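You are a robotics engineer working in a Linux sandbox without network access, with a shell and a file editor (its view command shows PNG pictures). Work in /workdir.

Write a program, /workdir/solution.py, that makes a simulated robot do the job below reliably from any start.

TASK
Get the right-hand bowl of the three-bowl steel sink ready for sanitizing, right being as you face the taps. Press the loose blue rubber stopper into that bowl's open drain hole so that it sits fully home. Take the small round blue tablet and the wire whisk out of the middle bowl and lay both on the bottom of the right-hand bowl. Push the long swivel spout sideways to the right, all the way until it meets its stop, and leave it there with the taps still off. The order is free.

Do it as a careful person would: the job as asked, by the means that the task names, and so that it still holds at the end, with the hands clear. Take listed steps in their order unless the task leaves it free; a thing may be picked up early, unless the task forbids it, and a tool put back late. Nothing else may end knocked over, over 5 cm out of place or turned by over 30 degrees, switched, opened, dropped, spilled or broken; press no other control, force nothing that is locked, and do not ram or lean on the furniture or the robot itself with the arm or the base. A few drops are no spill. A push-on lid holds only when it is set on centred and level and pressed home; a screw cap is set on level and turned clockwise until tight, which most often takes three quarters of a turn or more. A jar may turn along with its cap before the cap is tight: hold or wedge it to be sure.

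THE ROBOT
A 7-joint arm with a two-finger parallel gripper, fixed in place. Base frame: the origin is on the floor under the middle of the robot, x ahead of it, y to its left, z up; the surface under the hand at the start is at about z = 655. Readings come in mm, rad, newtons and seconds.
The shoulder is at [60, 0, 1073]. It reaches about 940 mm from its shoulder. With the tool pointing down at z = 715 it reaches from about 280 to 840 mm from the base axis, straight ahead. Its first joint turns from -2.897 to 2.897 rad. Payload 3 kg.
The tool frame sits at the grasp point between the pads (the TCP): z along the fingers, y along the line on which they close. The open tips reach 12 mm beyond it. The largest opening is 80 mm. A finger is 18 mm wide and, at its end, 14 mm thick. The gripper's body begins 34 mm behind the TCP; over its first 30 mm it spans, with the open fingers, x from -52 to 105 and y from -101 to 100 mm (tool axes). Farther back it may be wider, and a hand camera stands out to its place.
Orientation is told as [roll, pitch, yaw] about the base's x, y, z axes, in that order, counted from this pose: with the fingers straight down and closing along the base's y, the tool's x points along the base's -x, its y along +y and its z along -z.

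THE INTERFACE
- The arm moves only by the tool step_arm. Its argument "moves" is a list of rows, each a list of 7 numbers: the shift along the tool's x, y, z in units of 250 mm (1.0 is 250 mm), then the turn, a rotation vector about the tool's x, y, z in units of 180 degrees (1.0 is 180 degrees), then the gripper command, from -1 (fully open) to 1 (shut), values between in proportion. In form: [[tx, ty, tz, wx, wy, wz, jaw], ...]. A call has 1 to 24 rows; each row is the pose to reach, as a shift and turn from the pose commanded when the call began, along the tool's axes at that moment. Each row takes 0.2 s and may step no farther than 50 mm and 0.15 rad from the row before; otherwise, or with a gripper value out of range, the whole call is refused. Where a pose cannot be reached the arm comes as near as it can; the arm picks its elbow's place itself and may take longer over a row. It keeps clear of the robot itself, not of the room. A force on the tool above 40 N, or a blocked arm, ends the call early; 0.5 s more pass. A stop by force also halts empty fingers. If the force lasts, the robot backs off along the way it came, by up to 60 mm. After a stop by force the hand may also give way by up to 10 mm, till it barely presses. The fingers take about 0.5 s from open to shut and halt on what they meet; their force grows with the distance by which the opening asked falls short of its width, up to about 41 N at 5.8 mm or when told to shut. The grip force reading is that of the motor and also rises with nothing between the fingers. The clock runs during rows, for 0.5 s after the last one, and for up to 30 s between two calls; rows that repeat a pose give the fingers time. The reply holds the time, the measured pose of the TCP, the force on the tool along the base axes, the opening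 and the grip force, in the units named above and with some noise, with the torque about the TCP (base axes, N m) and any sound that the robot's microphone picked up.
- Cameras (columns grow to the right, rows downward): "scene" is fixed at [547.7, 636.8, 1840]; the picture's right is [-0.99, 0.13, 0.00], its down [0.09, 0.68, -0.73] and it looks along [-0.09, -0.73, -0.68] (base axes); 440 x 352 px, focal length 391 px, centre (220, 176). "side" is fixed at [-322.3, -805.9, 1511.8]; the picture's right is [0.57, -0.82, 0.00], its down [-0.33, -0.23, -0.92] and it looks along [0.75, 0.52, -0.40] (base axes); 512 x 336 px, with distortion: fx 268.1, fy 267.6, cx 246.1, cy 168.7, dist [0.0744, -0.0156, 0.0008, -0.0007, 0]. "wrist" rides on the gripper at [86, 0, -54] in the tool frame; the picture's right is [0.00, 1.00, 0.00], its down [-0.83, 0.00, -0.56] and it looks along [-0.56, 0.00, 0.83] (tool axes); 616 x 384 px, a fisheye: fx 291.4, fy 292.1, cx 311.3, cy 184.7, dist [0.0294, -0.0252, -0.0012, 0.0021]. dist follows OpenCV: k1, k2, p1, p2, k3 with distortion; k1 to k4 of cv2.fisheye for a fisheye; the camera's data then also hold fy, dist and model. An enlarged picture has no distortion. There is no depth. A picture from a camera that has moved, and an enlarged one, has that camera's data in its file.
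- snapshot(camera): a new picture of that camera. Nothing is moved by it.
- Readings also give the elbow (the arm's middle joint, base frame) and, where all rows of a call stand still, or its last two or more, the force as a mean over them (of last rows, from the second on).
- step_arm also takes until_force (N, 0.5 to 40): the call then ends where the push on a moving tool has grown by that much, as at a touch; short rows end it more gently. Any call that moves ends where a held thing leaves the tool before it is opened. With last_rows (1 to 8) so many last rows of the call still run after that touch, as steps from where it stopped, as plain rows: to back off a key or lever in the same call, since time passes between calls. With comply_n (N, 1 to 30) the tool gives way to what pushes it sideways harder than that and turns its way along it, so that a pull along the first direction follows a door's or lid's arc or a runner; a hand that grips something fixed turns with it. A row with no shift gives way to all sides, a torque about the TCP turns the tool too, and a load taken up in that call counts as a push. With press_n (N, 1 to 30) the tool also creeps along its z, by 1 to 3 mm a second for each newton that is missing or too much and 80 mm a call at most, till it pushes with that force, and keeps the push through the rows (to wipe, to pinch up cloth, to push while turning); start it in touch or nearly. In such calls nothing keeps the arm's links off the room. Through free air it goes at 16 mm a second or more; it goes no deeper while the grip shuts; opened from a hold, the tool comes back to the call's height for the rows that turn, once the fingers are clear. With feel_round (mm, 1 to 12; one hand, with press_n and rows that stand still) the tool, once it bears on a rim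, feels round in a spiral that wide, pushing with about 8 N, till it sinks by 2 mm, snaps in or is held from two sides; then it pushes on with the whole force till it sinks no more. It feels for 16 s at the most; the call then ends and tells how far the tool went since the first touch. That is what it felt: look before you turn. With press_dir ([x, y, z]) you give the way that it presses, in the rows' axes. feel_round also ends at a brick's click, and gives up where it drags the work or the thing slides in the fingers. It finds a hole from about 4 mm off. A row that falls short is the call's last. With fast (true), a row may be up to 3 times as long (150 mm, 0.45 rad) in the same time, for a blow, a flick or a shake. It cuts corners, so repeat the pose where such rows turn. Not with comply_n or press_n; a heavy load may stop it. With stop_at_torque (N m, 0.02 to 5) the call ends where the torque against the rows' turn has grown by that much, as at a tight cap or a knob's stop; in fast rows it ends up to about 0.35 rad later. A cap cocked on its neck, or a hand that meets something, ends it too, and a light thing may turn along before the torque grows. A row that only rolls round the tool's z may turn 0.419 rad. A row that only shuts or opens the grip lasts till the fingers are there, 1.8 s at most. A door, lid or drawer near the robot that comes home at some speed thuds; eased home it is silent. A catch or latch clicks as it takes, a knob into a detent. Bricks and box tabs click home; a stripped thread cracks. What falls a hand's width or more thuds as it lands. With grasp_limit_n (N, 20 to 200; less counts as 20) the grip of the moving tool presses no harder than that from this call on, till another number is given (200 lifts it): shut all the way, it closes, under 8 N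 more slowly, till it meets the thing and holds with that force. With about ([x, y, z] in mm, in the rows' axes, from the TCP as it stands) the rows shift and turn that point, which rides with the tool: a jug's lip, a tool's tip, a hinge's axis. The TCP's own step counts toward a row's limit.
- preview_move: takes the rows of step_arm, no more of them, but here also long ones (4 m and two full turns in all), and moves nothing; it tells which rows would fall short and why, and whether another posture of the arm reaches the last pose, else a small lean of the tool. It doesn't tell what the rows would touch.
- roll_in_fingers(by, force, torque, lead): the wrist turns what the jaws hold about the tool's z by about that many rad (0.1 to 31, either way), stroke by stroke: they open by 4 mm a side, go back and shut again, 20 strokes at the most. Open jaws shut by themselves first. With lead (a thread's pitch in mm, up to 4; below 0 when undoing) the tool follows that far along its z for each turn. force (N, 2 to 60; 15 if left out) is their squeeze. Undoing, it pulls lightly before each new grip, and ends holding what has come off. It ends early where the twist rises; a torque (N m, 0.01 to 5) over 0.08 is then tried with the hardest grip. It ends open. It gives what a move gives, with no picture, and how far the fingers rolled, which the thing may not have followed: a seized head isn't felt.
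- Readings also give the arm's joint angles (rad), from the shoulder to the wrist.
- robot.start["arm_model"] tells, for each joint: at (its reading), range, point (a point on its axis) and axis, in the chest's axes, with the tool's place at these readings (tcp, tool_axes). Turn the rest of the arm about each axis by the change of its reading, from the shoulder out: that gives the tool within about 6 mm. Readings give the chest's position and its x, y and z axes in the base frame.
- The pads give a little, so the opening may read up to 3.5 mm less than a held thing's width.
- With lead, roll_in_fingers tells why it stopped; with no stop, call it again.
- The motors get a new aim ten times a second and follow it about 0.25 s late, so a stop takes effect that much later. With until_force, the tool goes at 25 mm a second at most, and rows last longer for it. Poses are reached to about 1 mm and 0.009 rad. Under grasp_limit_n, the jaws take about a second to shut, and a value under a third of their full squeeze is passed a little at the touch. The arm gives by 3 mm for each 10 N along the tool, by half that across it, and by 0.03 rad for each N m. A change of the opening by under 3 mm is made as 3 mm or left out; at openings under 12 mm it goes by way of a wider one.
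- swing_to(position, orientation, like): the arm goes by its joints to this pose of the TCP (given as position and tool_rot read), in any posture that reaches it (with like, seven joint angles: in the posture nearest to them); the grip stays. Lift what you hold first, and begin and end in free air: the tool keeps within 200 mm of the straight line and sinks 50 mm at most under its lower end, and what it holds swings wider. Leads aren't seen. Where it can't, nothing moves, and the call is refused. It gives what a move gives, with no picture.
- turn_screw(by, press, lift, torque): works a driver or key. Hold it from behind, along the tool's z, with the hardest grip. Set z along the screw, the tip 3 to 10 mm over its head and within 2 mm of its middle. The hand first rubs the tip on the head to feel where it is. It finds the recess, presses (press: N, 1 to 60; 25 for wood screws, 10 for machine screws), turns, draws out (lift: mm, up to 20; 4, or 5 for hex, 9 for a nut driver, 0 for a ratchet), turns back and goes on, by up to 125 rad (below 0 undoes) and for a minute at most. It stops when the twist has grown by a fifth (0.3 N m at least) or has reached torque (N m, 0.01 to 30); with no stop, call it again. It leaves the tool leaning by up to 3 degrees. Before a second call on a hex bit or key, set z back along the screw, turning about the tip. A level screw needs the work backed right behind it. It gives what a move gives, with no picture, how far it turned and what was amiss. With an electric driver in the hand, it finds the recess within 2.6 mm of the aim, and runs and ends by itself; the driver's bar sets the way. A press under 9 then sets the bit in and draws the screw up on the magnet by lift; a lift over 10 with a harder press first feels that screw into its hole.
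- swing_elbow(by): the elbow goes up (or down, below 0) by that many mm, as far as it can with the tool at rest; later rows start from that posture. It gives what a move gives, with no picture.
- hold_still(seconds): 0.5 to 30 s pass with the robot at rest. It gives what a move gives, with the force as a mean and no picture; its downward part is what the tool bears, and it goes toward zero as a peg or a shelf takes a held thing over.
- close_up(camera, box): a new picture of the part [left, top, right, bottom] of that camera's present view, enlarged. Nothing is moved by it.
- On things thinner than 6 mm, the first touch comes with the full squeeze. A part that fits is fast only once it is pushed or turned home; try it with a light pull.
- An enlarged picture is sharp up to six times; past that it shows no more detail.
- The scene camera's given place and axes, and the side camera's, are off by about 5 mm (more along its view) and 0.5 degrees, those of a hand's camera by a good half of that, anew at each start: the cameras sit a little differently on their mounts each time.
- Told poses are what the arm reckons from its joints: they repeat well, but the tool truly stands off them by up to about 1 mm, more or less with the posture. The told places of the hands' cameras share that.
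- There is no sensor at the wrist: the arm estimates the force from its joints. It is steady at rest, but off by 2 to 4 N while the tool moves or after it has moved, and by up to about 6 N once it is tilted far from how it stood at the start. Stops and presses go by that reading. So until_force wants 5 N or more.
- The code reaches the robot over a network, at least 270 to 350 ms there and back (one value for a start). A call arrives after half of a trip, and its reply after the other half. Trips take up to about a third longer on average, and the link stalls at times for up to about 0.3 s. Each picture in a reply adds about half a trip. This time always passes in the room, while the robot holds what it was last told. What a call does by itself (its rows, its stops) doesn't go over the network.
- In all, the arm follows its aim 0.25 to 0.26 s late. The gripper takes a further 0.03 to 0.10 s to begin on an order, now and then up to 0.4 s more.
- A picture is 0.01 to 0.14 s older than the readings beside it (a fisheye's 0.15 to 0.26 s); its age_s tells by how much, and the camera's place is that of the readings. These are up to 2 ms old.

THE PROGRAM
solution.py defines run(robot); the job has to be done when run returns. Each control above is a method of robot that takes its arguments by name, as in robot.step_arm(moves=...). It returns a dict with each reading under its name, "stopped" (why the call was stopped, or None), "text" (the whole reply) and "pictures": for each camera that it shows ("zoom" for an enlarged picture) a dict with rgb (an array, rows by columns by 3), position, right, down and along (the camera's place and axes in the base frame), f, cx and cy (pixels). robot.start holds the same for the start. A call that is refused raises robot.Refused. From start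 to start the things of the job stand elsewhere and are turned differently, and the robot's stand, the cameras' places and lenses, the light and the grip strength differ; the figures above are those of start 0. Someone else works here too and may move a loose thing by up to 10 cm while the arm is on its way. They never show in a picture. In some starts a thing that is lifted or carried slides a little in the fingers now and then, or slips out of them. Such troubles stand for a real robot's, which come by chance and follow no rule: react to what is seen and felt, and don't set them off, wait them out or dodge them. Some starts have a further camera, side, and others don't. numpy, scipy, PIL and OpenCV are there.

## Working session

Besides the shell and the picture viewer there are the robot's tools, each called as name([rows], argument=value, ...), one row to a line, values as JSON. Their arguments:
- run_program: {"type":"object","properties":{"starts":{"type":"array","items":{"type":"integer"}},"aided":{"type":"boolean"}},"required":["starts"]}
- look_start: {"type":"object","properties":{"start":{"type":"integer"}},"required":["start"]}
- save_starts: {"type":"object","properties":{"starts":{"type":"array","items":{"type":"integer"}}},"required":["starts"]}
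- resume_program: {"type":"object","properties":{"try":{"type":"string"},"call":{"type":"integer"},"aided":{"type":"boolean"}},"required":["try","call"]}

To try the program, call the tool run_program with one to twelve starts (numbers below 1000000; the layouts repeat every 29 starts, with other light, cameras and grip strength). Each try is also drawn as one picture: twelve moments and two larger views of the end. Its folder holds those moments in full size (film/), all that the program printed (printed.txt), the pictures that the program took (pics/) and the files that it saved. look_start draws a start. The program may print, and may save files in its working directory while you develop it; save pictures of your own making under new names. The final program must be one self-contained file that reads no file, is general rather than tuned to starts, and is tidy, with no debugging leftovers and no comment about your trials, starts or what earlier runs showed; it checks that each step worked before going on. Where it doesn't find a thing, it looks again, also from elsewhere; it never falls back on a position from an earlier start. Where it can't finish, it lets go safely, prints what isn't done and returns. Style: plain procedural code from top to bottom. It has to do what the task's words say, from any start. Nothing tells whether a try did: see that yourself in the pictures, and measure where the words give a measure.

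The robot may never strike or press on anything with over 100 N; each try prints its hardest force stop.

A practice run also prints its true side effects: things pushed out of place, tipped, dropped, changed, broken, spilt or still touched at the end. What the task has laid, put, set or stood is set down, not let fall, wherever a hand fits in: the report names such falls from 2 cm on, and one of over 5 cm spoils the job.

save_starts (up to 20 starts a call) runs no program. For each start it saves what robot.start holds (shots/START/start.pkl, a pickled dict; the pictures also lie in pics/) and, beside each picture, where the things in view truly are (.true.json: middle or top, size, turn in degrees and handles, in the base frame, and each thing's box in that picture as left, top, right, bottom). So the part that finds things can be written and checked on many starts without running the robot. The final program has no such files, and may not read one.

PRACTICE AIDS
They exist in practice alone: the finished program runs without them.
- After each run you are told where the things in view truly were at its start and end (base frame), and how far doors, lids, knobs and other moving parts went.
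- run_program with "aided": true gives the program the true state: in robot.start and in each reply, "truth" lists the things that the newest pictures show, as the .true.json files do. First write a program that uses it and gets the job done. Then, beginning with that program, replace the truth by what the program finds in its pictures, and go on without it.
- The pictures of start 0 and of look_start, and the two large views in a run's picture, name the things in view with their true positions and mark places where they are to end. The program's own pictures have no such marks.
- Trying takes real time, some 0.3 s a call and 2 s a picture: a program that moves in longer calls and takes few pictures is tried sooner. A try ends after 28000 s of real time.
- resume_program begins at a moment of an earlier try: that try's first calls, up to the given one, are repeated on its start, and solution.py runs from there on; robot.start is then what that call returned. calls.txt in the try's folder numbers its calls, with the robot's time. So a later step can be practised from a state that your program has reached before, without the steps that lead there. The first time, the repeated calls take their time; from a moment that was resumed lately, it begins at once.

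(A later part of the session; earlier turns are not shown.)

```bash
cd /workdir && cat src/f_work.py src/g_run.py src/z_dev.py
```

```text
# ---------------------------------------------------------------- the things as obstacles

def plug_balls(centre, foot):
    rim = np.c_[centre + 32 * heading(np.arange(8) * np.pi / 4), np.full((8, 2), [foot + 6, 10])]
    return np.concatenate([rim, [[*centre, foot + 26, 8], [*centre, foot + 38, 18]]])


def whisk_balls(whisk):
    along, height, radius = (np.interp(np.linspace(WHISK[0, 0], WHISK[-1, 0], 14), WHISK[:, 0], c) for c in WHISK.T)
    return np.c_[whisk.centre + along[:, None] * heading(whisk.angle), BOTTOM + height, radius]


def obstacles(job, but):
    """Balls for all that lies in the bowls, save the thing named."""
    balls = [plug_balls(MIDDLE, GRATE)]
    if job.plug is not None and but != "plug":
        balls.append(plug_balls(job.plug.centre, GRATE if job.seated else BOTTOM))
    if job.tablet is not None and but != "tablet":
        balls.append([[*job.tablet.centre, BOTTOM + 2, 13]])
    if job.whisk is not None and but != "whisk":
        balls.append(whisk_balls(job.whisk))
    return np.concatenate(balls)


def in_tool_frame(job, balls):
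    return np.c_[(balls[:, :3] - job.position) @ job.tool, balls[:, 3]]


# ---------------------------------------------------------------- taking and setting down

def hand_axes(yaw, pitch, roll=0.0):
    return turn(2, yaw) @ turn(0, roll) @ turn(1, pitch) @ DOWN


def tip_drop(axes, opening):
    """How far the lowest corner of the fingers lies below the TCP."""
    return np.abs(axes[..., 2, :]) @ np.array([PAD_HALF_WIDTH, opening / 2 + FINGER_THICKNESS, TIP])


def plug_grips(job):
    def family(n):
        axes = hand_axes(n[:, 0], n[:, 1])
        position = np.array([*job.plug.centre, BOTTOM + PLUG_HEIGHT - 7]) - PAD_MIDDLE * axes[:, :, 2]
        return position, axes, finger_balls(56), 25 * np.abs(n[:, 1])
    return best_poses(job, family, [-4, -0.7], [4, 0.7], obstacles(job, "plug"))


def tablet_grips(job):
    def family(n):
        axes = hand_axes(n[:, 0], n[:, 1])
        position = np.array([*job.tablet.centre, 0]) - (TIP - 2) * axes[:, :, 2] + 5 * np.sin(n[:, 1:2]) * axes[:, :, 0]
        position[:, 2] = BOTTOM + 1.2 + tip_drop(axes, 0)
        return position, axes, finger_balls(44), 25 * np.abs(n[:, 1])
    return best_poses(job, family, [-4, -0.6], [4, 0.6], obstacles(job, "tablet"))


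def whisk_grips(job):
    def family(n):
        axes = hand_axes(job.whisk.angle + np.pi * (n[:, 0] > 0), n[:, 1], n[:, 2])
        middle = np.c_[job.whisk.centre + n[:, 3:4] * heading(job.whisk.angle), BOTTOM + np.interp(n[:, 3], *WHISK.T[:2])]
        position = middle - PAD_MIDDLE * axes[:, :, 2]
        position[:, 2] = np.maximum(position[:, 2], BOTTOM + 1.5 + tip_drop(axes, 44))
        return position, axes, finger_balls(44), 25 * np.abs(n[:, 1]) + 50 * np.abs(n[:, 2]) + np.abs(n[:, 3] + 55) / 3
    return best_poses(job, family, [-1, -0.5, -0.2, -100], [1, 0.5, 0.2, -47], obstacles(job, "whisk"))


def come_over(job, name, way, opening):
    """Go down to just above a thing and look at it again; gives the goal, set right by what is seen."""
    go_down(job, way, opening)
    planned = getattr(job, name)
    seen = look_closely(job, name)
    setattr(job, name, seen)
    if seen is None:
        raise Setback(f"the {name} is no longer there")
    spin = turn(2, (seen.angle - planned.angle + np.pi) % (2 * np.pi) - np.pi)
    position = np.array([*seen.centre, 0]) + spin @ (way.corners[0][0] - [*planned.centre, 0])
    goal = position, spin @ way.corners[0][1]
    corners = [(position + 35 * UP, goal[1]), goal]
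    room = rehearse(job, job.q, poses_along((job.position, job.tool), corners, 20), way.riders, way.things)[1]
    if np.linalg.norm(position - way.corners[0][0]) > 25 or room < min(8, way.room - 5):
        raise Setback(f"the {name} has moved")
    if not move(job, corners[:1], pace=12, until_force=10):
        raise Setback(f"met something above the {name}")
    return goal


def lower(job, goal, slack=3.0):
    """Ease down to the goal; a touch is taken for arrival when it comes within `slack` of it."""
    touched = not move(job, [goal], pace=3, until_force=7)
    if job.position[2] > goal[0][2] + slack:
        raise Setback("met something on the way down")
    if touched:
        move(job, [(job.position + 1.5 * UP, job.tool)])


def take(job, name, way, opening, widths, force):
    """Go down to a thing, shut the fingers on it and check by their opening that they have it."""
    lower(job, come_over(job, name, way, opening))
    job.taken = SimpleNamespace(way=way, opening=opening, height=job.position[2])
    width = set_fingers(job, 0.0, grasp_limit_n=force)
    if not widths[0] < width < widths[1]:
        raise Setback(f"the fingers missed the {name} (opening {width:.0f} mm)")


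def check_hold(job, name):
    if job.reply["opening"] < 6:
        raise Setback(f"the {name} slipped out")


def let_go(job):
    set_fingers(job, job.taken.opening)
    job.load, job.taken = np.zeros((0, 4)), None


def back_out(job):
    """After a setback: set down what is still held, open the fingers and rise out of the bowl."""
    if job.taken is not None:
        if job.reply["opening"] >= 6:
            if job.position[2] > RIM:
                go_down(job, job.taken.way)
            move(job, [(np.array([*job.position[:2], job.taken.height]), job.tool)], pace=4, until_force=8)
        let_go(job)
    go_up(job)


def plan_rest(job, name):
    """A way to a free place on the right-hand bowl's bottom for what the hand has just gripped there."""
    height, held, riders = job.position[2], job.tool, np.concatenate([finger_balls(44), job.load])

    def family(n):
        return np.c_[n[:, :2], np.full(len(n), height)], turn(2, n[:, 2]) @ held, riders, np.hypot(*n[:, :2].T) / 30

    things = obstacles(job, name)
    return plan_way(job, best_poses(job, family, [-170, -150, -4], [170, 150, 4], things), things)


def carry_over(job, name):
    """Lift what the hand has gripped over the divider and set it down in the right-hand bowl."""
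    way = plan_rest(job, name)
    if way.room < 8:
        raise Setback(f"no free place for the {name}")
    setattr(job, name, None)
    go_up(job)
    check_hold(job, name)
    go_down(job, way)
    check_hold(job, name)
    position, axes = way.corners[0]
    move(job, [(position + 25 * UP, axes)], pace=10, until_force=7)
    check_hold(job, name)
    move(job, [(position - 0.3 * UP, axes)], pace=2.5, until_force=7)
    check_hold(job, name)
    let_go(job)
    job.laid.add(name)


def move_tablet(job):
    take(job, "tablet", plan_way(job, tablet_grips(job), obstacles(job, "tablet")), 44, (6, 27), 25)
    job.load = in_tool_frame(job, np.array([[*job.tablet.centre, BOTTOM + 5, TABLET_RADIUS]]))
    carry_over(job, "tablet")


def rake_whisk(job):
    """Draw the whisk away from a wall with the shut fingers set behind its neck."""
    whisk, bowl = job.whisk, bowl_of(job.whisk)
    along = heading(whisk.angle)
    across = np.array([-along[1], along[0]])
    across *= np.sign(across @ (bowl - whisk.centre))
    things = obstacles(job, "whisk")

    def family(n):
        axes = hand_axes(n[:, 0], n[:, 1])
        spread = np.abs(axes[:, :2, :2].transpose(0, 2, 1) @ across) @ [PAD_HALF_WIDTH, FINGER_THICKNESS]
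        behind = np.interp(n[:, 2], WHISK[:, 0], WHISK[:, 2]) + spread + 4
        tip = whisk.centre + n[:, 2:3] * along - behind[:, None] * across
        position = np.c_[tip - TIP * axes[:, :2, 2], BOTTOM + 5 + tip_drop(axes, 0)]
        return position, axes, finger_balls(0), 10 * np.abs(n[:, 1]) + np.abs(n[:, 2] + 45) / 6

    way = plan_way(job, best_poses(job, family, [-4, -0.65, -90], [4, 0.65, 30], things, enough=20), things)
    goal = come_over(job, "whisk", way, 0.0)
    lower(job, goal)
    gap = across @ (bowl - job.whisk.centre - way.numbers[2] * along)
    draw = np.array([*across, 0]) * np.clip(gap - 80, 30, 110)
    job.whisk = None
    move(job, [(goal[0] + draw, goal[1])], pace=5, until_force=8)
    move(job, [(job.position - 4 * np.array([*across, 0]), job.tool)])


def move_whisk(job):
    way = plan_way(job, whisk_grips(job), obstacles(job, "whisk"))
    if way.room < 10:
        return rake_whisk(job)
    take(job, "whisk", way, 44, (12, 25), 200)
    job.load = in_tool_frame(job, whisk_balls(job.whisk))
    carry_over(job, "whisk")


def place_plug(job):
    """Take the stopper by its knob, carry it low over the bottom and lower it into the drain."""
    things = obstacles(job, "plug")
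    take(job, "plug", plan_way(job, plug_grips(job), things), 56, (14, 31), 200)
    job.load = in_tool_frame(job, plug_balls(job.plug.centre, BOTTOM))
    knob = np.array([*job.plug.centre, 0])
    job.plug = None
    spins = turn(2, np.linspace(-2, 2, 21))
    raised = job.position + 12 * UP, job.tool
    over = spins @ (raised[0] - knob) + [*RIGHT, 0], spins @ job.tool
    start = np.tile(raised[0], (21, 1)), np.tile(job.tool, (21, 1, 1))
    poses = between(start, over, 12) + between(over, (over[0] - 28 * UP, over[1]), 2)
    room = rehearse(job, np.tile(job.q, (21, 1)), poses, riders_now(job), things)[1]
    best = np.argmax(np.minimum(room, 25) - 3 * np.abs(np.linspace(-2, 2, 21)))
    if room[best] < 3:
        raise Setback("no clear way to the drain")
    position, axes = over[0][best], over[1][best]
    if not move(job, [raised, (position, axes)], pace=12):
        raise Setback(f"stopped on the way to the drain ({job.reply['stopped']})")
    check_hold(job, "plug")
    move(job, [(position - 25 * UP, axes)], pace=2.5, until_force=8)
    move(job, [(job.position - 12 * UP, axes)], pace=0.8, until_force=20)
    let_go(job)


def press_plug(job):
    """Press on the knob with the shut fingers; the depth that they reach tells whether it is home."""
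    def family(n):
        axes = hand_axes(n[:, 0], n[:, 1])
        tip = np.array([*RIGHT, GRATE + PLUG_HEIGHT]) - TIP * axes[:, :, 2]
        return tip + PAD_HALF_WIDTH * np.tanh(20 * n[:, 1:2]) * axes[:, :, 0], axes, finger_balls(0), 60 * np.abs(n[:, 1])

    things = obstacles(job, "plug")
    way = plan_way(job, best_poses(job, family, [-4, -0.6], [4, 0.6], things, enough=20), things)
    go_down(job, way, 0.0)
    position, axes = way.corners[0]
    move(job, [(position + 22 * UP, axes)], pace=12)
    move(job, [(position + 2 * UP, axes)], pace=2.5, until_force=7)
    touched = not move(job, [(position - 12 * UP, axes)], pace=0.8, until_force=15)
    return touched and job.position[2] < position[2] + 0.5


# ---------------------------------------------------------------- the spout

def push_spout(job):
    """Push the spout's level stretch with the side of the shut fingers, round to its right-hand stop."""
    def pose(n, angle):
        spin = turn(2, -n[:, 3] * (angle - first) - first)
        axes = spin @ hand_axes(n[:, 0], n[:, 1])
        tip = np.c_[PIVOT + n[:, 2:3] * [-np.cos(angle), np.sin(angle)], np.full(len(n), SPOUT[3, 1] - 14)]
        return tip - TIP * axes[:, :, 2], axes

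    first, last = job.spout[0] + 0.15, SPOUT_TRAVEL[1]
    tube = np.c_[spout_points(job.spout[0]), np.full(40, 10.0)]

    def family(n):
        return *pose(n, first), finger_balls(0), 25 * np.abs(n[:, 1]) + np.abs(n[:, 2] - 265) / 5

    known, job.spout = job.spout, [np.pi]
    try:
        goals = best_poses(job, family, [-4, -0.9, 230, 0], [4, 0.9, 305, 1], np.c_[tube[:, :3], tube[:, 3] - 8], keep=60)
    finally:
        job.spout = known
    q, room = goals.q, goals.room
    for angle in np.linspace(first, last, 22)[1:]:
        pushed = np.c_[spout_points(min(angle - 0.08, known[0])), np.full(40, 6.0)]
        q, gap = rehearse(job, q, [pose(goals.numbers, angle)], finger_balls(0), spout=pushed)
        room = np.minimum(room, gap)
    goals.room = room
    goals.cost = goals.cost + awkwardness(job, q)
    best = np.argmax(np.minimum(room, 20) - goals.cost)
    if room[best] < 3:
        raise Setback("no room to push the spout")
    n = goals.numbers[best:best + 1]

    def at(angle):
        position, axes = pose(n, angle)
        return position[0], axes[0]

    above = at(first)[0] + 60 * UP, at(first)[1]
    top = rehearse(job, goals.q[best], between(at(first), above, 3), finger_balls(0))[0]
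    go_up(job)
    set_fingers(job, 0.0)
    travel(job, top)
    if not move(job, [above, at(first)], pace=5, until_force=8):
        raise Setback("met something beside the spout")
    job.spout = list(np.linspace(last, known[0], 12))

    def angle_now():
        tip = job.position + TIP * job.tool[:, 2]
        return np.arctan2(tip[1] - PIVOT[1], PIVOT[0] - tip[0])

    if step_through(job, [at(angle) for angle in np.arange(first, last + 0.22, -0.02)[1:]]):
        drag, extra = np.hypot(*job.reply["ft_force"][:2]), 0.0
        for _ in range(4):
            before = angle_now()
            rows = [at(angle) for angle in np.arange(before, last - 0.02, -0.005)[1:]]
            if step_through(job, rows, until_force=min(10 + extra, 36)) or before - angle_now() < 0.006:
                break
            extra = drag
    back = at(angle_now() + 0.06)
    move(job, [back, (back[0] + 60 * UP, back[1])], pace=10)


# ---------------------------------------------------------------- the job

def seat_plug(job):
    """One try at getting the stopper home; True when it is seen in the drain and felt to be all the way down."""
    if np.linalg.norm(search(job, "plug", [RIGHT]).centre - RIGHT) > 7 or job.proud:
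        job.seated = job.proud = False
        place_plug(job)
        if np.linalg.norm(search(job, "plug", [RIGHT]).centre - RIGHT) > 7:
            return False
    job.seated = job.seated or press_plug(job)
    job.proud = not job.seated
    return job.seated


def lay(job, name):
    """One try at laying a thing in the right-hand bowl; True when it has been set down and is seen there."""
    if name not in job.laid:
        search(job, name, [MIDDLE, RIGHT])
        (move_whisk if name == "whisk" else move_tablet)(job)
    if name in job.laid and bowl_of(search(job, name, [RIGHT, MIDDLE])) is not RIGHT:
        job.laid.remove(name)
    return name in job.laid


def swing_spout(job):
    """One try at pushing the spout to its right-hand stop; True when it is seen there."""
    if len(job.spout) > 1:
        locate_spout(job)
    if not job.pushed or job.spout[0] > SPOUT_TRAVEL[1] + 0.04:
        push_spout(job)
        job.pushed = True
        locate_spout(job)
    return job.spout[0] < SPOUT_TRAVEL[1] + 0.04


def keep_trying(job, step, tries):
    """Repeat a step until it has worked, backing out after each setback."""
    for _ in range(tries):
        try:
            if step():
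                return True
        except (Setback, job.robot.Refused) as trouble:
            print("Setback:", trouble)
            try:
                back_out(job)
            except (Setback, job.robot.Refused) as trouble:
                print("Setback while backing out:", trouble)
    return False


def run(robot):
    model = robot.start["arm_model"]
    job = SimpleNamespace(
        robot=robot, reply=None, random=np.random.default_rng(0), limits=np.array(model["range"]),
        shoulder=np.array(robot.start["chest position"]) + model["point"][0],
        origin=np.zeros(3), axes=np.eye(3), mount=np.zeros(6), sightings=[], yaw=0.0,
        spout=list(np.linspace(*SPOUT_TRAVEL, 20)), plug=None, whisk=None, tablet=None,
        opening=WIDE, load=np.zeros((0, 4)), taken=None, seated=False, proud=False, pushed=False, laid=set())
    note(job, robot.start)
    try:
        locate_sink(job)
        locate_spout(job)
        measure_sink(job)
    except (Setback, robot.Refused) as trouble:
        print(f"Nothing is done: {trouble}.")
        return
    parts = {"the stopper in the drain": lambda: seat_plug(job),
             "the whisk in the right-hand bowl": lambda: lay(job, "whisk"),
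             "the tablet in the right-hand bowl": lambda: lay(job, "tablet"),
             "the spout at its right-hand stop": lambda: swing_spout(job)}
    for tries in (6, 2):
        undone = [part for part, step in parts.items() if not keep_trying(job, step, tries)]
    print("Not done: " + "; ".join(undone) if undone else "All done.")


import pickle, time, traceback
DEV=SimpleNamespace(pics=[],truth=[],O=None,F=None,depth=0)
NAMES={'plug':'sink stopper','tablet':'sanitizer tablet','whisk':'whisk'}
def tr(job,name):
    for t in DEV.truth:
        if t['name']==NAMES[name]:
            c=(np.array(t['centre'])-job.origin)@job.axes
            if name=='plug' and c[1]>300: continue
            return SimpleNamespace(centre=c[:2],z=c[2],tilt=t['tilt'],angle=np.radians(t['yaw'])-np.arctan2(job.axes[1,0],job.axes[0,0]) if name=='whisk' else 0.0)
class Spy:
    def __init__(s,robot): s.r=robot; s.start=robot.start; s.Refused=robot.Refused
    def __getattr__(s,k):
        def f(**kw):
            r=getattr(s.r,k)(**kw)
            if r.get('pictures'): DEV.truth=r.get('truth',[])
            if 'position' in r:
                extra=[l for l in r['text'].split('\n') if l.split(':')[0] not in ('time','position','tool_rot','ft_force','wrist_torque','grasp_force','joint angles','elbow','chest position','chest axes','opening','mean force','stops so far') and 'allow' not in l and not l.startswith('stopped')]
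                if r['stopped'] or extra: print('      !',k,r['time'],(r['stopped'] or '')[:90],r['position'],r['ft_force'],r['opening'],extra)
            return r
        return f
def wrap(name,after=None,quiet=False):
    f=globals()[name]
    def g(job,*a,**k):
        try: out=f(job,*a,**k)
        except Exception as e:
            if not quiet: print(' ',name,'FAILED',repr(e),job.position.round(1),'t',job.reply['time'])
            raise
        if not quiet: print(' ',name,[x for x in a if isinstance(x,str)],'->',out if isinstance(out,(bool,np.bool_,float)) else '','t',job.reply['time'],job.position.round(1),job.reply['opening'])
        if after: after(job,out,*a)
        return out
    globals()[name]=g
def keep(job,out,*a):
    DEV.pics.append(dict(picture=out,truth=DEV.truth,origin=job.origin,axes=job.axes,mount=job.mount,args=a,O=DEV.O,F=DEV.F))
def found(job,out,picture,bowl,name):
    t=tr(job,name)
    if t is not None and (t.centre[1]<231)!=(bowl is RIGHT): t=None
    if out is None and t is None: return
    print('    find',name,np.round(job.score,2),'seen',None if out is None else (out.centre.round(),round(np.degrees(out.angle))%360),
          'true',None if t is None else (t.centre.round(),round(t.z),t.tilt),'' if out is None or t is None else ('err',(out.centre-t.centre).round(1),round(np.degrees(out.angle-t.angle+np.pi)%360-180,1)))
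def fitted(job,out,*a):
    if DEV.O is not None: print('    fit',out,np.round(job.score,2),((job.origin-DEV.O)@DEV.F).round(1)[:2],np.degrees(turn_between(DEV.F,job.axes)[2]).round(2),job.mount.round(1))
def spouted(job,out,*a):
    print('    spout',None if out is None else np.degrees(out).round(1),np.round(job.score,2),[1.9-t['now'] for t in DEV.truth if t['name']=='sink spout'])
def planned(job,way,*a):
    if len(way.numbers)>1: print('    way',way.numbers.round(2),'room',round(way.room,1),round(way.high_room,1))
wrap('enlarge',keep,True); wrap('snapshot',keep,True); wrap('find',found,True); wrap('fit_sink',fitted,True); wrap('find_spout',spouted,True); wrap('plan_way',planned,True)
for n in ('locate_sink','locate_spout','measure_sink','take','place_plug','press_plug','rake_whisk','carry_over','push_spout','back_out'): wrap(n)
_run=run
def run(robot):
    np.set_printoptions(suppress=True,legacy='1.25')
    t=[t for t in robot.start.get('truth',[]) if t['name']=='sanitize sink']
    if t: DEV.O=np.array([*t[0]['top'][:2],0.]); DEV.F=turn(2,np.radians(t[0]['yaw']+90))
    try: _run(Spy(robot))
    finally:
        pickle.dump(DEV.pics,open('pics.pkl','wb'))
```

View /workdir/start0/pics/000_scene.png

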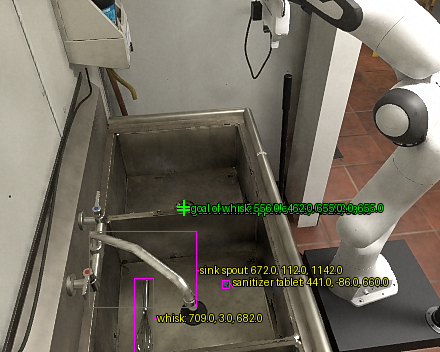

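```bash
cd /workdir && cat devlib.py feas.py devjob.py t_all.py; ls runs; cat runs/010_start3/printed.txt
```

```text
import pickle,numpy as np,cam
G={}
for f in ('a_head','b_arm','c_move','d_see','e_find'):
    exec(compile(open(f'/workdir/src/{f}.py').read(),f'/workdir/src/{f}.py','exec'),G)
globals().update({k:v for k,v in G.items() if not k.startswith('__')})
def startjob(s):
    st=cam.start(s)
    job=SimpleNamespace(origin=np.zeros(3),axes=np.eye(3),shoulder=np.array([60.,0,1073]),limits=np.array(st['arm_model']['range']),random=np.random.default_rng(0),spout=[np.radians(47)],mount=np.zeros(6))
    note(job,st)
    pics={k:(with_hand(job,p) if k=='wrist' else p) for k,p in st['pictures'].items()}
    return job,pics
def load_old(path):
    out=[]
    for p in pickle.load(open(path,'rb')):
        v=p['view']; pic=dict(v['source']); h=v['hand']
        pic['hand']=np.c_[h[:,:3]@p['axes'].T+p['origin'],h[:,3]]
        out.append(dict(picture=pic,truth=p['truth'],origin=p['origin'],axes=p['axes'],centre=p['centre'],half=p['half']))
    return out
NAMES={'plug':'sink stopper','tablet':'sanitizer tablet','whisk':'whisk'}
def tr(truth,O,F,name):
    for t in truth:
        if t['name']==NAMES[name]:
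            c=(np.array(t['centre'])-O)@F
            if name=='plug' and c[1]>300: continue
            return SimpleNamespace(centre=c[:2],z=c[2],tilt=t['tilt'],angle=np.radians(t['yaw'])-np.arctan2(F[1,0],F[0,0]) if name=='whisk' else 0.0)
G['note']=lambda *a:0
def load(run): return pickle.load(open(f'runs/{run}/pics.pkl','rb'))
def picjob(p): return SimpleNamespace(origin=p['origin'],axes=p['axes'],mount=p['mount'],plug=None,whisk=None,tablet=None,sightings=[],reply=None,score=0)
def lastjob(P): return picjob(P[-1])
def overlay(job,pic,curves,scale=1):
    im=cv2.resize(pic['rgb'][...,::-1],None,fx=scale,fy=scale,interpolation=cv2.INTER_CUBIC).copy(); v=in_sink_frame(job,pic)
    for pts,col in curves:
        for q in (project(v,np.array(pts,float))+.5)*scale-.5:
            if q[0]>-1000: cv2.circle(im,tuple((q*16).astype(int)),14,col,-1,cv2.LINE_AA,4)
    return im
def circ(c,r,z,n=36): return np.c_[c+r*heading(np.arange(n)*2*np.pi/n),np.full(n,z)]
def wpts(w,gap=5):
    p=whisk_pattern(gap); p=p[p[:,4]==1]; s=complex(*w.centre)+np.exp(1j*w.angle)*(p[:,0]+1j*p[:,1]); return np.c_[s.real,s.imag,BOTTOM+p[:,2]]
exec(open('src/a_head.py').read()+open('src/b_arm.py').read())
from devjob import *
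import time
def tilted(yaw,pitch,roll=0): return turn(2,yaw)@turn(0,roll)@turn(1,pitch)@DOWN
for s in range(29):
    job=mkjob(s); P,T,W,a=things(s); t0=time.time()
    def rnd(c,z,o):
        def fam(n):
            ax=tilted(n[:,0],n[:,1]); p=np.tile([*c,z],(len(n),1))
            return p,ax,finger_balls(o),20*np.abs(n[:,1])
        g=best_poses(job,fam,[-4,-.7],[4,.7]); return '%4.0f p%5.2f'%(g.room[0],g.numbers[0,1])
    def wh(n):
        flip=np.where(n[:,0]>0,np.pi,0); ax=tilted(a+flip,n[:,1],n[:,2]); p=np.c_[W+n[:,3:4]*[np.cos(a),np.sin(a)],np.full(len(n),670)]
        return p,ax,finger_balls(45),20*np.abs(n[:,1])+40*np.abs(n[:,2])+np.abs(n[:,3]+55)/10
    g=best_poses(job,wh,[-1,-.7,-.3,-125],[1,.7,.3,-44])
    print(s,'base',((job.shoulder-job.origin)@job.axes)[:2].round(),'plug',P.round(),rnd(P,700,55),'drain',rnd(RIGHT,686,55),'tab',(T-MIDDLE).round(),rnd(T,669,50),'whisk',(W-MIDDLE).round(),round(np.degrees(a))%360,'%4.0f'%g.room[0],g.numbers[0].round(2)[1:],round(time.time()-t0,1))
import numpy as np, cam
from types import SimpleNamespace
def mkjob(s):
    st=cam.start(s); O,F=cam.frame(s)
    return SimpleNamespace(origin=O,axes=F,shoulder=np.array([60.,0,1073]),limits=np.array(st['arm_model']['range']),random=np.random.default_rng(0),spout=[np.radians(47)])
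def things(s):
    O,F=cam.frame(s); t=cam.truth(s); f=lambda p:((np.array(p)-O)@F)
    a=np.radians(t['whisk']['yaw'])-np.arctan2(F[1,0],F[0,0])
    return f(t['sink stopper']['centre'])[:2],f(t['sanitizer tablet']['centre'])[:2],f(t['whisk']['centre'])[:2],a
from devlib import *
import sys
np.set_printoptions(suppress=True,legacy='1.25')
only=sys.argv[1].split(',')
for run in sys.argv[2:]:
    P=load(run); job=lastjob(P)
    for i,p in enumerate(P):
        a=p['args']
        if len(a)!=2: continue
        b=RIGHT if a[0][1]<231 else MIDDLE
        if np.ndim(a[1])==0:
            if a[1] not in (75,50,160): continue
            names=[{75:'plug',50:'tablet',160:'whisk'}[a[1]]]; kind='close'
        else: names=['plug','whisk','tablet'][b is MIDDLE:]; kind='survey'
        for n in names:
            if n not in only and n!='plug': continue
            job.score=0; d=find(job,p['picture'],b,n); t=tr(p['truth'],job.origin,job.axes,n); setattr(job,n,d or getattr(job,n))
            if n not in only: continue
            if t is not None and (t.centre[1]<231)!=(b is RIGHT): t=None
            if d is None or t is None: print(run,i,kind,n,np.round(job.score,2),'absent' if d is None and t is None else 'MISSED' if d is None else 'FALSE'); continue
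            e=d.centre-t.centre
            if n=='whisk': e=np.array([e@heading(t.angle),e@heading(t.angle+np.pi/2)])
            print(run,i,kind,n,np.round(job.score,2),e.round(1),round(np.degrees(d.angle-t.angle+np.pi)%360-180,1) if n=='whisk' else getattr(d,'foot',''))
003_start3
004_start3
005_start0
006_start0
007_start4
008_start4
009_start4
010_start21
010_start3
010_start7
  locate_sink [] ->  t 0.0 [-191.   310.8 1411.2] 80.1
    fit True 0.81 [-2.   5.3] -0.05 [-0. -0. -0.  0. -0. -0.]
    spout 48.5 [0.5  0.33] [46.9]
  locate_spout [] -> 0.8464846872172498 t 6.3 [-102.4  442.4 1420.9] 80.1
    fit True 0.95 [-0.5  3.8] 0.11 [ 0.  -0.1  0.9 -0.  -0.8 -1.7]
    fit True 0.84 [0.7 4.3] 0.02 [ 0.1 -0.2  1.2 -1.9 -0.1 -2.3]
    fit True 0.97 [-0.4  1.6] 0.01 [-1.3 -1.1  1.2 -1.5 -2.1 -2.3]
    find plug 0.89 seen (array([-125., -130.]), 0) true (array([-125., -133.]), 681, 0) ('err', array([0. , 2.6]), 0.0)
  measure_sink [] ->  t 20.8 [ -85.8    6.5 1079.3] 80.1
    way [-2.11 -0.13] room 30.1 35.8
    find plug 0.77 seen (array([-124., -128.]), 0) true (array([-125., -133.]), 681, 0) ('err', array([1. , 4.7]), 0.0)
  take ['plug'] ->  t 37.3 [-122.9 -127.6  704.6] 19.3
      ! step_arm 53.2 stopped in row 15: the force on the tool changed by as much as was asked; the commanded po [555.6, -409.5, 688.5] [-0.5, 1.2, 0.8] 19.3 []
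  place_plug [] ->  t 54.8 [  0.2   0.8 688.5] 56.3
    fit False 0.15 [-0.4  1.6] 0.01 [-1.3 -1.1  1.2 -1.5 -2.1 -2.3]
    find plug 0.84 seen (array([2., 1.]), 0) true (array([ 4., -4.]), 665, 0) ('err', array([-2.4,  4.8]), 0.0)
    way [-2.31 -0.  ] room 49.3 89.8
  press_plug [] -> False t 82.2 [  0.4  -0.6 694.5] 0.0
    fit False 0.15 [-0.4  1.6] 0.01 [-1.3 -1.1  1.2 -1.5 -2.1 -2.3]
    find plug 0.88 seen (array([1., 0.]), 0) true (array([ 4., -4.]), 665, 0) ('err', array([-3.4,  3.9]), 0.0)
    way [-1.69  0.  ] room 49.2 90.2
    find plug 0.38 seen None true (array([ 4., -4.]), 665, 0) 
  take FAILED Setback('the plug is no longer there') [  1.6   0.5 774.9] t 98.3
  place_plug FAILED Setback('the plug is no longer there') [  1.6   0.5 774.9] t 98.3
Setback: the plug is no longer there
  back_out [] ->  t 103.4 [  1.4   0.2 999.3] 56.0
    fit False 0.15 [-0.4  1.6] 0.01 [-1.3 -1.1  1.2 -1.5 -2.1 -2.3]
    find plug 0.86 seen (array([2., 0.]), 0) true (array([ 4., -4.]), 665, 0) ('err', array([-2.2,  3.8]), 0.0)
    way [ 1.14 -0.  ] room 49.3 89.8
      ! step_arm 125.0 stopped in row 14: the force on the tool changed by as much as was asked; the commanded po [555.8, -410.1, 698.7] [-0.6, 0.2, 0.4] 0.0 []
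  press_plug [] -> True t 125.0 [  0.2   0.3 698.7] 0.0
    fit True 0.89 [-0.2  1. ] 0.16 [-2.1 -0.9  1.1 -0.5 -1.3 -4.1]
    find whisk [0.26 1.   0.59] seen (array([ 84., 595.]), 196) true (array([ 90., 595.]), 682, 0) ('err', array([-6.2,  0.6]), 0.9)
    find tablet 0.99 seen (array([-100.,  405.]), 0) true (array([-99., 404.]), 660, 0) ('err', array([-1.2,  0.3]), 0.0)
    way [  0.58  -0.01   0.13 -54.47] room -17.5 -2.5
    way [  1.75  -0.44 -31.36] room 26.0 35.6
    find whisk [0.19 0.63 0.25] seen None true (array([ 90., 595.]), 682, 0) 
  rake_whisk FAILED Setback('the whisk is no longer there') [107.7 620.9 745. ] t 148.2
Setback: the whisk is no longer there
  back_out [] ->  t 156.7 [ -66.  426. 1050.] 0.0
    fit True 0.88 [-0.2  1. ] 0.15 [-2.1 -1.1  1.1 -0.7 -1.3 -4. ]
    find whisk [0.25 1.   0.58] seen (array([ 85., 598.]), 196) true (array([ 90., 595.]), 682, 0) ('err', array([-5.1,  2.9]), 1.3)
    find tablet 0.98 seen (array([-100.,  405.]), 0) true (array([-99., 404.]), 660, 0) ('err', array([-1. ,  0.9]), 0.0)
    way [  0.44   0.     0.16 -53.61] room -17.9 -2.0
    way [  1.8   -0.41 -32.82] room 22.2 35.8
    find whisk [0.18 0.74 0.29] seen None true (array([ 90., 595.]), 682, 0) 
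  rake_whisk FAILED Setback('the whisk is no longer there') [110.5 623.6 744.6] t 177.1
Setback: the whisk is no longer there
  back_out [] ->  t 184.6 [ -59.6  434.5 1015.8] 0.0
    fit True 0.89 [-0.2  0.7] 0.15 [-1.6 -0.6  1.1 -0.2 -2.3 -4.1]
    find whisk [0.26 1.   0.58] seen (array([ 83., 596.]), 195) true (array([ 90., 595.]), 682, 0) ('err', array([-6.4,  0.6]), 0.6)
    find tablet 0.99 seen (array([-100.,  405.]), 0) true (array([-99., 405.]), 660, 0) ('err', array([-1.2,  0.1]), 0.0)
    way [  0.5   -0.     0.14 -55.07] room -17.5 -1.1
    way [  1.86  -0.37 -26.78] room 26.9 44.6
    find whisk [0.2  0.8  0.31] seen (array([ 73., 601.]), 354) true (array([ 90., 595.]), 682, 0) ('err', array([-16.4,   6.3]), 158.7)
  rake_whisk FAILED Setback('the whisk has moved') [103.9 621.8 743.8] t 199.3
Setback: the whisk has moved
  back_out [] ->  t 206.8 [ -63.8  427.8 1025.4] 0.0
    fit True 0.89 [-0.2  0.6] 0.17 [-1.7 -0.6  1.1 -0.1 -2.2 -4.3]
    find whisk [0.26 1.   0.6 ] seen (array([ 84., 596.]), 196) true (array([ 90., 595.]), 682, 0) ('err', array([-5.6,  0.9]), 0.9)
    find tablet 0.99 seen (array([-100.,  405.]), 0) true (array([-99., 405.]), 660, 0) ('err', array([-1.6,  0.1]), 0.0)
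    way [ -0.63   0.01  -0.14 -54.34] room -17.8 -1.5
    way [  1.43  -0.44 -35.1 ] room 23.9 44.1
    find whisk [0.16 0.6  0.43] seen (array([ 80., 599.]), 191) true (array([ 90., 595.]), 682, 0) ('err', array([-9.9,  3.9]), -3.8)
  rake_whisk [] ->  t 233.9 [115.6 602.7 673.9] 0.0
    fit True 0.88 [-0.2  0.6] 0.16 [-1.6 -0.7  1.1 -0.2 -2.4 -4.3]
    find whisk [0.24 1.   0.59] seen (array([ 90., 570.]), 189) true (array([ 97., 568.]), 682, 0) ('err', array([-7.1,  1.9]), 0.9)
    find tablet 0.98 seen (array([-100.,  405.]), 0) true (array([-99., 405.]), 660, 0) ('err', array([-1.1,  0.5]), 0.0)
    way [  0.86   0.     0.16 -54.68] room 9.9 27.7
    way [  1.19  -0.18 -34.32] room 28.3 46.4
    find whisk [0.23 0.69 0.46] seen (array([ 97., 570.]), 188) true (array([ 97., 568.]), 682, 0) ('err', array([0.2, 1.9]), -0.2)
  rake_whisk [] ->  t 264.5 [130.4 575.7 673.8] 0.0
    fit True 0.89 [-0.2  0.6] 0.17 [-1.7 -0.7  1.1 -0.2 -2.4 -4.4]
    find whisk [0.25 1.   0.56] seen (array([ 96., 549.]), 182) true (array([100., 546.]), 682, 0) ('err', array([-4.1,  2.5]), 0.2)
    find tablet 0.99 seen (array([-100.,  405.]), 0) true (array([-99., 405.]), 660, 0) ('err', array([-1.4,  0.3]), 0.0)
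    way [  0.09  -0.16   0.02 -54.2 ] room 30.1 38.3
    find whisk [0.35 0.6  0.59] seen (array([ 89., 547.]), 182) true (array([100., 546.]), 682, 0) ('err', array([-10.8,   0.5]), 0.5)
  take ['whisk'] ->  t 295.4 [142.8 549.1 673.9] 19.3
    way [-21.49 -90.06  -0.83] room 30.8 52.4
  carry_over ['whisk'] ->  t 317.4 [-21.2 -89.9 673.7] 44.2
    find plug 0.84 seen (array([1., 2.]), 0) true (array([ 4., -3.]), 665, 0) ('err', array([-3.1,  4.2]), 0.0)
    find whisk [0.27 1.   0.58] seen (array([-52., -57.]), 134) true (array([-52., -60.]), 682, 0) ('err', array([-0.3,  3.1]), 0.5)
    fit True 0.88 [-0.2  0.6] 0.17 [-1.7 -0.8  1.1 -0.3 -2.3 -4.3]
    find tablet 0.98 seen (array([-100.,  405.]), 0) true (array([-99., 405.]), 660, 0) ('err', array([-1. ,  0.6]), 0.0)
    way [1.35 0.  ] room 32.0 44.1
    find tablet 0.93 seen (array([-99., 403.]), 0) true (array([-99., 405.]), 660, 0) ('err', array([-0.1, -2. ]), 0.0)
  take ['tablet'] ->  t 351.2 [-99.  403.2 668. ] 21.6
    way [ 69.39 -22.2   -1.85] room 30.1 78.0
  carry_over ['tablet'] ->  t 372.3 [ 68.9 -21.9 667.8] 43.7
    find plug 0.84 seen (array([1., 2.]), 0) true (array([ 4., -3.]), 665, 0) ('err', array([-3.1,  4.1]), 0.0)
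    find whisk [0.27 1.   0.58] seen (array([-55., -54.]), 135) true (array([-52., -60.]), 682, 0) ('err', array([-3. ,  6.4]), 0.9)
    find tablet 0.98 seen (array([ 69., -21.]), 0) true (array([ 71., -24.]), 660, 0) ('err', array([-1.6,  2.3]), 0.0)
      ! step_arm 423.5 stopped in row 8: the force on the tool changed by as much as was asked; the commanded pos [598.8, -149.1, 1179.8] [-2.4, 4.7, 0.5] 0.0 []
      ! step_arm 425.4 stopped in row 6: the force on the tool changed by as much as was asked; the commanded pos [598.6, -149.3, 1179.7] [-5.3, 3.4, 0.2] 0.0 []
  push_spout [] ->  t 427.8 [  33.9  274.3 1239. ] 0.0
    spout -52.5 [0.53 0.35] [-50.1]
  locate_spout [] -> -0.9162978572970231 t 433.0 [-146.   508.6 1402.5] 80.1
    find plug 0.86 seen (array([1., 1.]), 0) true (array([ 4., -3.]), 665, 0) ('err', array([-3.4,  3.9]), 0.0)
    find whisk [0.27 1.   0.59] seen (array([-51., -58.]), 135) true (array([-52., -60.]), 682, 0) ('err', array([0.7, 2.4]), 0.9)
    find tablet 0.99 seen (array([ 69., -22.]), 0) true (array([ 71., -24.]), 660, 0) ('err', array([-2. ,  2.2]), 0.0)
All done.
```

```bash
cd /workdir && cat runs/010_start21/printed.txt | cut -c1-220; cat runs/010_start7/printed.txt; ls runs/010_start21; cat runs/010_start7/calls.txt | head -20
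```

```text
  locate_sink [] ->  t 0.0 [-141.3  346.5 1411.4] 80.0
    fit True 0.81 [-8.2 -1.2] -0.54 [ 0. -0. -0.  0.  0.  0.]
    spout 47.5 [0.58 0.4 ] [46.9]
  locate_spout [] -> 0.8290313946973066 t 6.5 [-105.4  457.1 1419.1] 80.0
    fit True 0.96 [-2.5 -0.1] 0.18 [-0.   0.1 -0.7 -0.1  0.6  1.5]
    fit True 0.83 [-1.4 -2. ] 0.31 [ 0.   0.6 -3.  -0.7 -0.4 -0.8]
    fit True 0.97 [-2.1  0.1] 0.34 [ 1.   0.2 -3.1 -0.1  1.2 -1. ]
    find plug 0.87 seen (array([-95., -52.]), 0) true (array([-94., -53.]), 681, 0) ('err', array([-1.5,  0.5]), 0.0)
  measure_sink [] ->  t 21.5 [ -98.7   -2.1 1059.8] 80.0
    way [ 1.35 -0.  ] room 34.6 48.6
    find plug 0.74 seen (array([-97., -56.]), 0) true (array([-94., -53.]), 681, 0) ('err', array([-3.2, -3.4]), 0.0)
  take ['plug'] ->  t 42.5 [-96.2 -55.7 703.8] 19.5
  place_plug [] ->  t 54.1 [  3.   -0.7 687.7] 56.4
    fit False 0.14 [-2.1  0.1] 0.34 [ 1.   0.2 -3.1 -0.1  1.2 -1. ]
    find plug 0.85 seen (array([-2., -1.]), 0) true (array([4., 3.]), 665, 0) ('err', array([-5.8, -3.3]), 0.0)
    way [0.55 0.  ] room 43.4 83.5
      ! step_arm 78.7 stopped in row 18: the force on the tool changed by as much as was asked; the commanded po [789.7, 65.7, 695.6] [0.6, 0.4, 5.5] 0.0 []
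  press_plug [] -> True t 78.7 [  0.3  -0.1 695.6] 0.0
    fit True 0.9 [-2.3 -0. ] 0.16 [ 1.7 -0.  -3.  -1.4 -0.3  0.9]
    find whisk [0.2  1.   0.47] seen (array([142., 399.]), 79) true (array([145., 401.]), 682, 0) ('err', array([-2.6, -1.9]), 2.3)
    find tablet 0.98 seen (array([ 14., 270.]), 0) true (array([ 15., 269.]), 660, 0) ('err', array([-1.4,  0.3]), 0.0)
    way [  0.8    0.     0.16 -55.66] room 20.1 36.4
    find whisk [0.37 0.63 0.52] seen (array([145., 405.]), 78) true (array([145., 401.]), 682, 0) ('err', array([-0.2,  3.7]), 1.6)
  take ['whisk'] ->  t 110.2 [132.3 350.9 673.8] 19.2
    way [-32.93 -86.58   0.92] room 31.2 42.4
      ! step_arm 114.9 stopped in row 4: the held thing left the tool; the commanded pose is now the measured one [576.4, 378.7, 794.6] [-0.9, -1.4, 0.3] 0.0 []
  carry_over FAILED Setback('stopped on the way up (stopped in row 4: the held thing left the tool; the commanded pose is now the measured one)') [ 72.1 372.  794.6] t 114.9
Setback: stopped on the way up (stopped in row 4: the held thing left the tool; the commanded pose is now the measured one)
  back_out [] ->  t 121.2 [ 72.2 371.8 999.9] 44.0
    fit True 0.87 [-2.4  0.1] 0.11 [ 1.2  0.  -3.  -1.6  0.4  1.6]
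    find whisk [0.24 1.   0.48] seen (array([ 66., 401.]), 88) true (array([ 65., 400.]), 669, 143) ('err', array([0.9, 0.7]), 2.5)
    find tablet 0.99 seen (array([ 13., 270.]), 0) true (array([ 15., 269.]), 660, 0) ('err', array([-2. ,  0.8]), 0.0)
    way [  0.07  -0.    -0.   -55.52] room 40.2 40.2
    find whisk [0.35 0.64 0.5 ] seen (array([ 66., 404.]), 88) true (array([ 65., 400.]), 669, 143) ('err', array([0.6, 4.4]), 2.3)
  take ['whisk'] ->  t 139.2 [ 64.6 348.6 675.2] 19.5
    way [-89.22 -36.44  -2.21] room 32.2 49.5
      ! step_arm 142.3 stopped in row 6: the held thing left the tool; the commanded pose is now the measured one [587.6, 356.5, 742.7] [-0.4, -0.7, 1.4] 0.0 []
  carry_over FAILED Setback('stopped on the way up (stopped in row 6: the held thing left the tool; the commanded pose is now the measured one)') [ 64.  348.3 742.7] t 142.3
Setback: stopped on the way up (stopped in row 6: the held thing left the tool; the commanded pose is now the measured one)
  back_out [] ->  t 148.7 [  64.4  348.6 1000.5] 43.7
    fit True 0.74 [-2.4  0.2] 0.12 [ 1.1  0.2 -3.  -1.4  0.6  1.6]
    find whisk [0.27 0.83 0.55] seen (array([ 46., 400.]), 95) true (array([ 49., 398.]), 669, 160) ('err', array([-3.5,  1.9]), -1.8)
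    find tablet 0.98 seen (array([ 13., 270.]), 0) true (array([ 15., 269.]), 660, 0) ('err', array([-1.8,  1.1]), 0.0)
    way [  0.4   -0.    -0.   -55.32] room 47.7 49.1
    find whisk [0.35 0.58 0.51] seen (array([ 44., 404.]), 95) true (array([ 49., 398.]), 669, 160) ('err', array([-4.9,  5.9]), -2.0)
  take ['whisk'] ->  t 166.9 [ 48.9 348.1 674. ] 19.8
    way [-88.24 -16.53  -0.52] room 30.0 51.9
  carry_over ['whisk'] ->  t 187.0 [-87.8 -16.7 673.5] 43.7
    find plug 0.87 seen (array([-2.,  1.]), 0) true (array([5., 3.]), 665, 0) ('err', array([-6.7, -2.4]), 0.0)
    find whisk [0.3  1.   0.56] seen (array([-65.,  29.]), 64) true (array([-62.,  26.]), 668, 172) ('err', array([-2.8,  2.6]), -0.9)
    fit True 0.87 [-2.4  0.2] 0.11 [ 1.   0.2 -3.  -1.4  0.7  1.7]
    find tablet 0.99 seen (array([ 13., 270.]), 0) true (array([ 15., 269.]), 660, 0) ('err', array([-1.8,  0.8]), 0.0)
    way [-1.56 -0.56] room 10.5 24.7
    find tablet 0.84 seen (array([ 13., 282.]), 0) true (array([ 15., 269.]), 660, 0) ('err', array([-2.5, 12.5]), 0.0)
  take FAILED Setback('the fingers missed the tablet (opening 0 mm)') [ 12.7 284.6 670.4] t 219.6
Setback: the fingers missed the tablet (opening 0 mm)
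  back_out [] ->  t 227.3 [ -63.7  410.5 1040.7] 44.3
    fit True 0.87 [-2.4  0.2] 0.11 [ 1.   0.2 -3.  -1.4  0.7  1.7]
    find tablet 0.93 seen (array([ 11., 260.]), 0) true (array([ 14., 259.]), 660, 0) ('err', array([-2.6,  0.5]), 0.0)
    way [-1.53 -0.6 ] room 2.9 20.2
  take FAILED Setback('no room for the hand there') [ -36.1  409.5 1073.2] t 231.5
Setback: no room for the hand there
  back_out [] ->  t 231.5 [ -36.1  409.5 1073.2] 80.0
    way [-1.54 -0.6 ] room 3.0 15.9
    find tablet 0.85 seen (array([ 10., 273.]), 0) true (array([ 14., 259.]), 660, 0) ('err', array([-4. , 13.5]), 0.0)
  take FAILED Setback('the fingers missed the tablet (opening 0 mm)') [ 10.3 276.9 672.7] t 261.1
Setback: the fingers missed the tablet (opening 0 mm)
  back_out [] ->  t 269.9 [ -49.8  385.8 1041.5] 43.7
    fit True 0.88 [-2.4  0.3] 0.11 [ 1.   0.3 -3.  -1.3  0.8  1.7]
    find tablet 0.9 seen (array([ 12., 256.]), 0) true (array([ 14., 254.]), 660, 0) ('err', array([-2.4,  1.5]), 0.0)
    way [-1.56 -0.6 ] room -0.8 16.6
  take FAILED Setback('no room for the hand there') [ -38.2  407.5 1068.3] t 275.4
Setback: no room for the hand there
  back_out [] ->  t 275.4 [ -38.2  407.5 1068.3] 79.7
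    way [-1.57 -0.6 ] room -0.7 12.9
  take FAILED Setback('no room for the hand there') [ -38.2  407.5 1068.3] t 275.4
Setback: no room for the hand there
  back_out [] ->  t 275.4 [ -38.2  407.5 1068.3] 79.7
    way [-1.57 -0.6 ] room -0.7 14.2
  take FAILED Setback('no room for the hand there') [ -38.2  407.5 1068.3] t 275.4
Setback: no room for the hand there
  back_out [] ->  t 275.4 [ -38.2  407.5 1068.3] 79.7
      ! step_arm 320.1 stopped in row 9: the force on the tool changed by as much as was asked; the commanded pos [636.1, 282.4, 1180.7] [-4.3, -0.8, 1.4] 0.0 []
      ! step_arm 321.9 stopped in row 5: the force on the tool changed by as much as was asked; the commanded pos [636.6, 282.2, 1180.9] [-5.4, 0.0, 1.9] 0.0 []
  push_spout [] ->  t 324.4 [  35.8  271.6 1237.5] 0.0
    spout -52.2 [0.55 0.32] [-50.1]
  locate_spout [] -> -0.9119345341670372 t 329.3 [-148.1  504.1 1390.7] 80.0
    find plug 0.85 seen (array([-2., -0.]), 0) true (array([5., 3.]), 665, 0) ('err', array([-6.6, -3.5]), 0.0)
    find whisk [0.3  1.   0.55] seen (array([-65.,  27.]), 64) true (array([-62.,  26.]), 668, 172) ('err', array([-3.1,  1. ]), -1.0)
Setback: a swing fell short (None)
  back_out [] ->  t 346.3 [ -29.2  510.7 1074.9] 80.0
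    fit True 0.9 [-2.4  0.3] 0.12 [ 0.7  0.4 -3.  -1.2  1.2  1.5]
    find tablet 0.9 seen (array([ 12., 256.]), 0) true (array([ 14., 254.]), 660, 0) ('err', array([-2.4,  1.5]), 0.0)
    way [-1.57 -0.6 ] room -0.6 16.7
  take FAILED Setback('no room for the hand there') [ -33.   516.2 1070.6] t 349.2
Setback: no room for the hand there
  back_out [] ->  t 349.2 [ -33.   516.2 1070.6] 80.0
Not done: the tablet in the right-hand bowl
  locate_sink [] ->  t 0.0 [-313.6  229.7 1479.7] 80.1
  locate_spout FAILED Setback('a swing fell short (None)') [-145.2  500.9 1390.9] t 9.0
Nothing is done: a swing fell short (None).
calls.txt
film
film.png
pics
pics.pkl
printed.txt
solution.py
1 9.0 s swing_to
```

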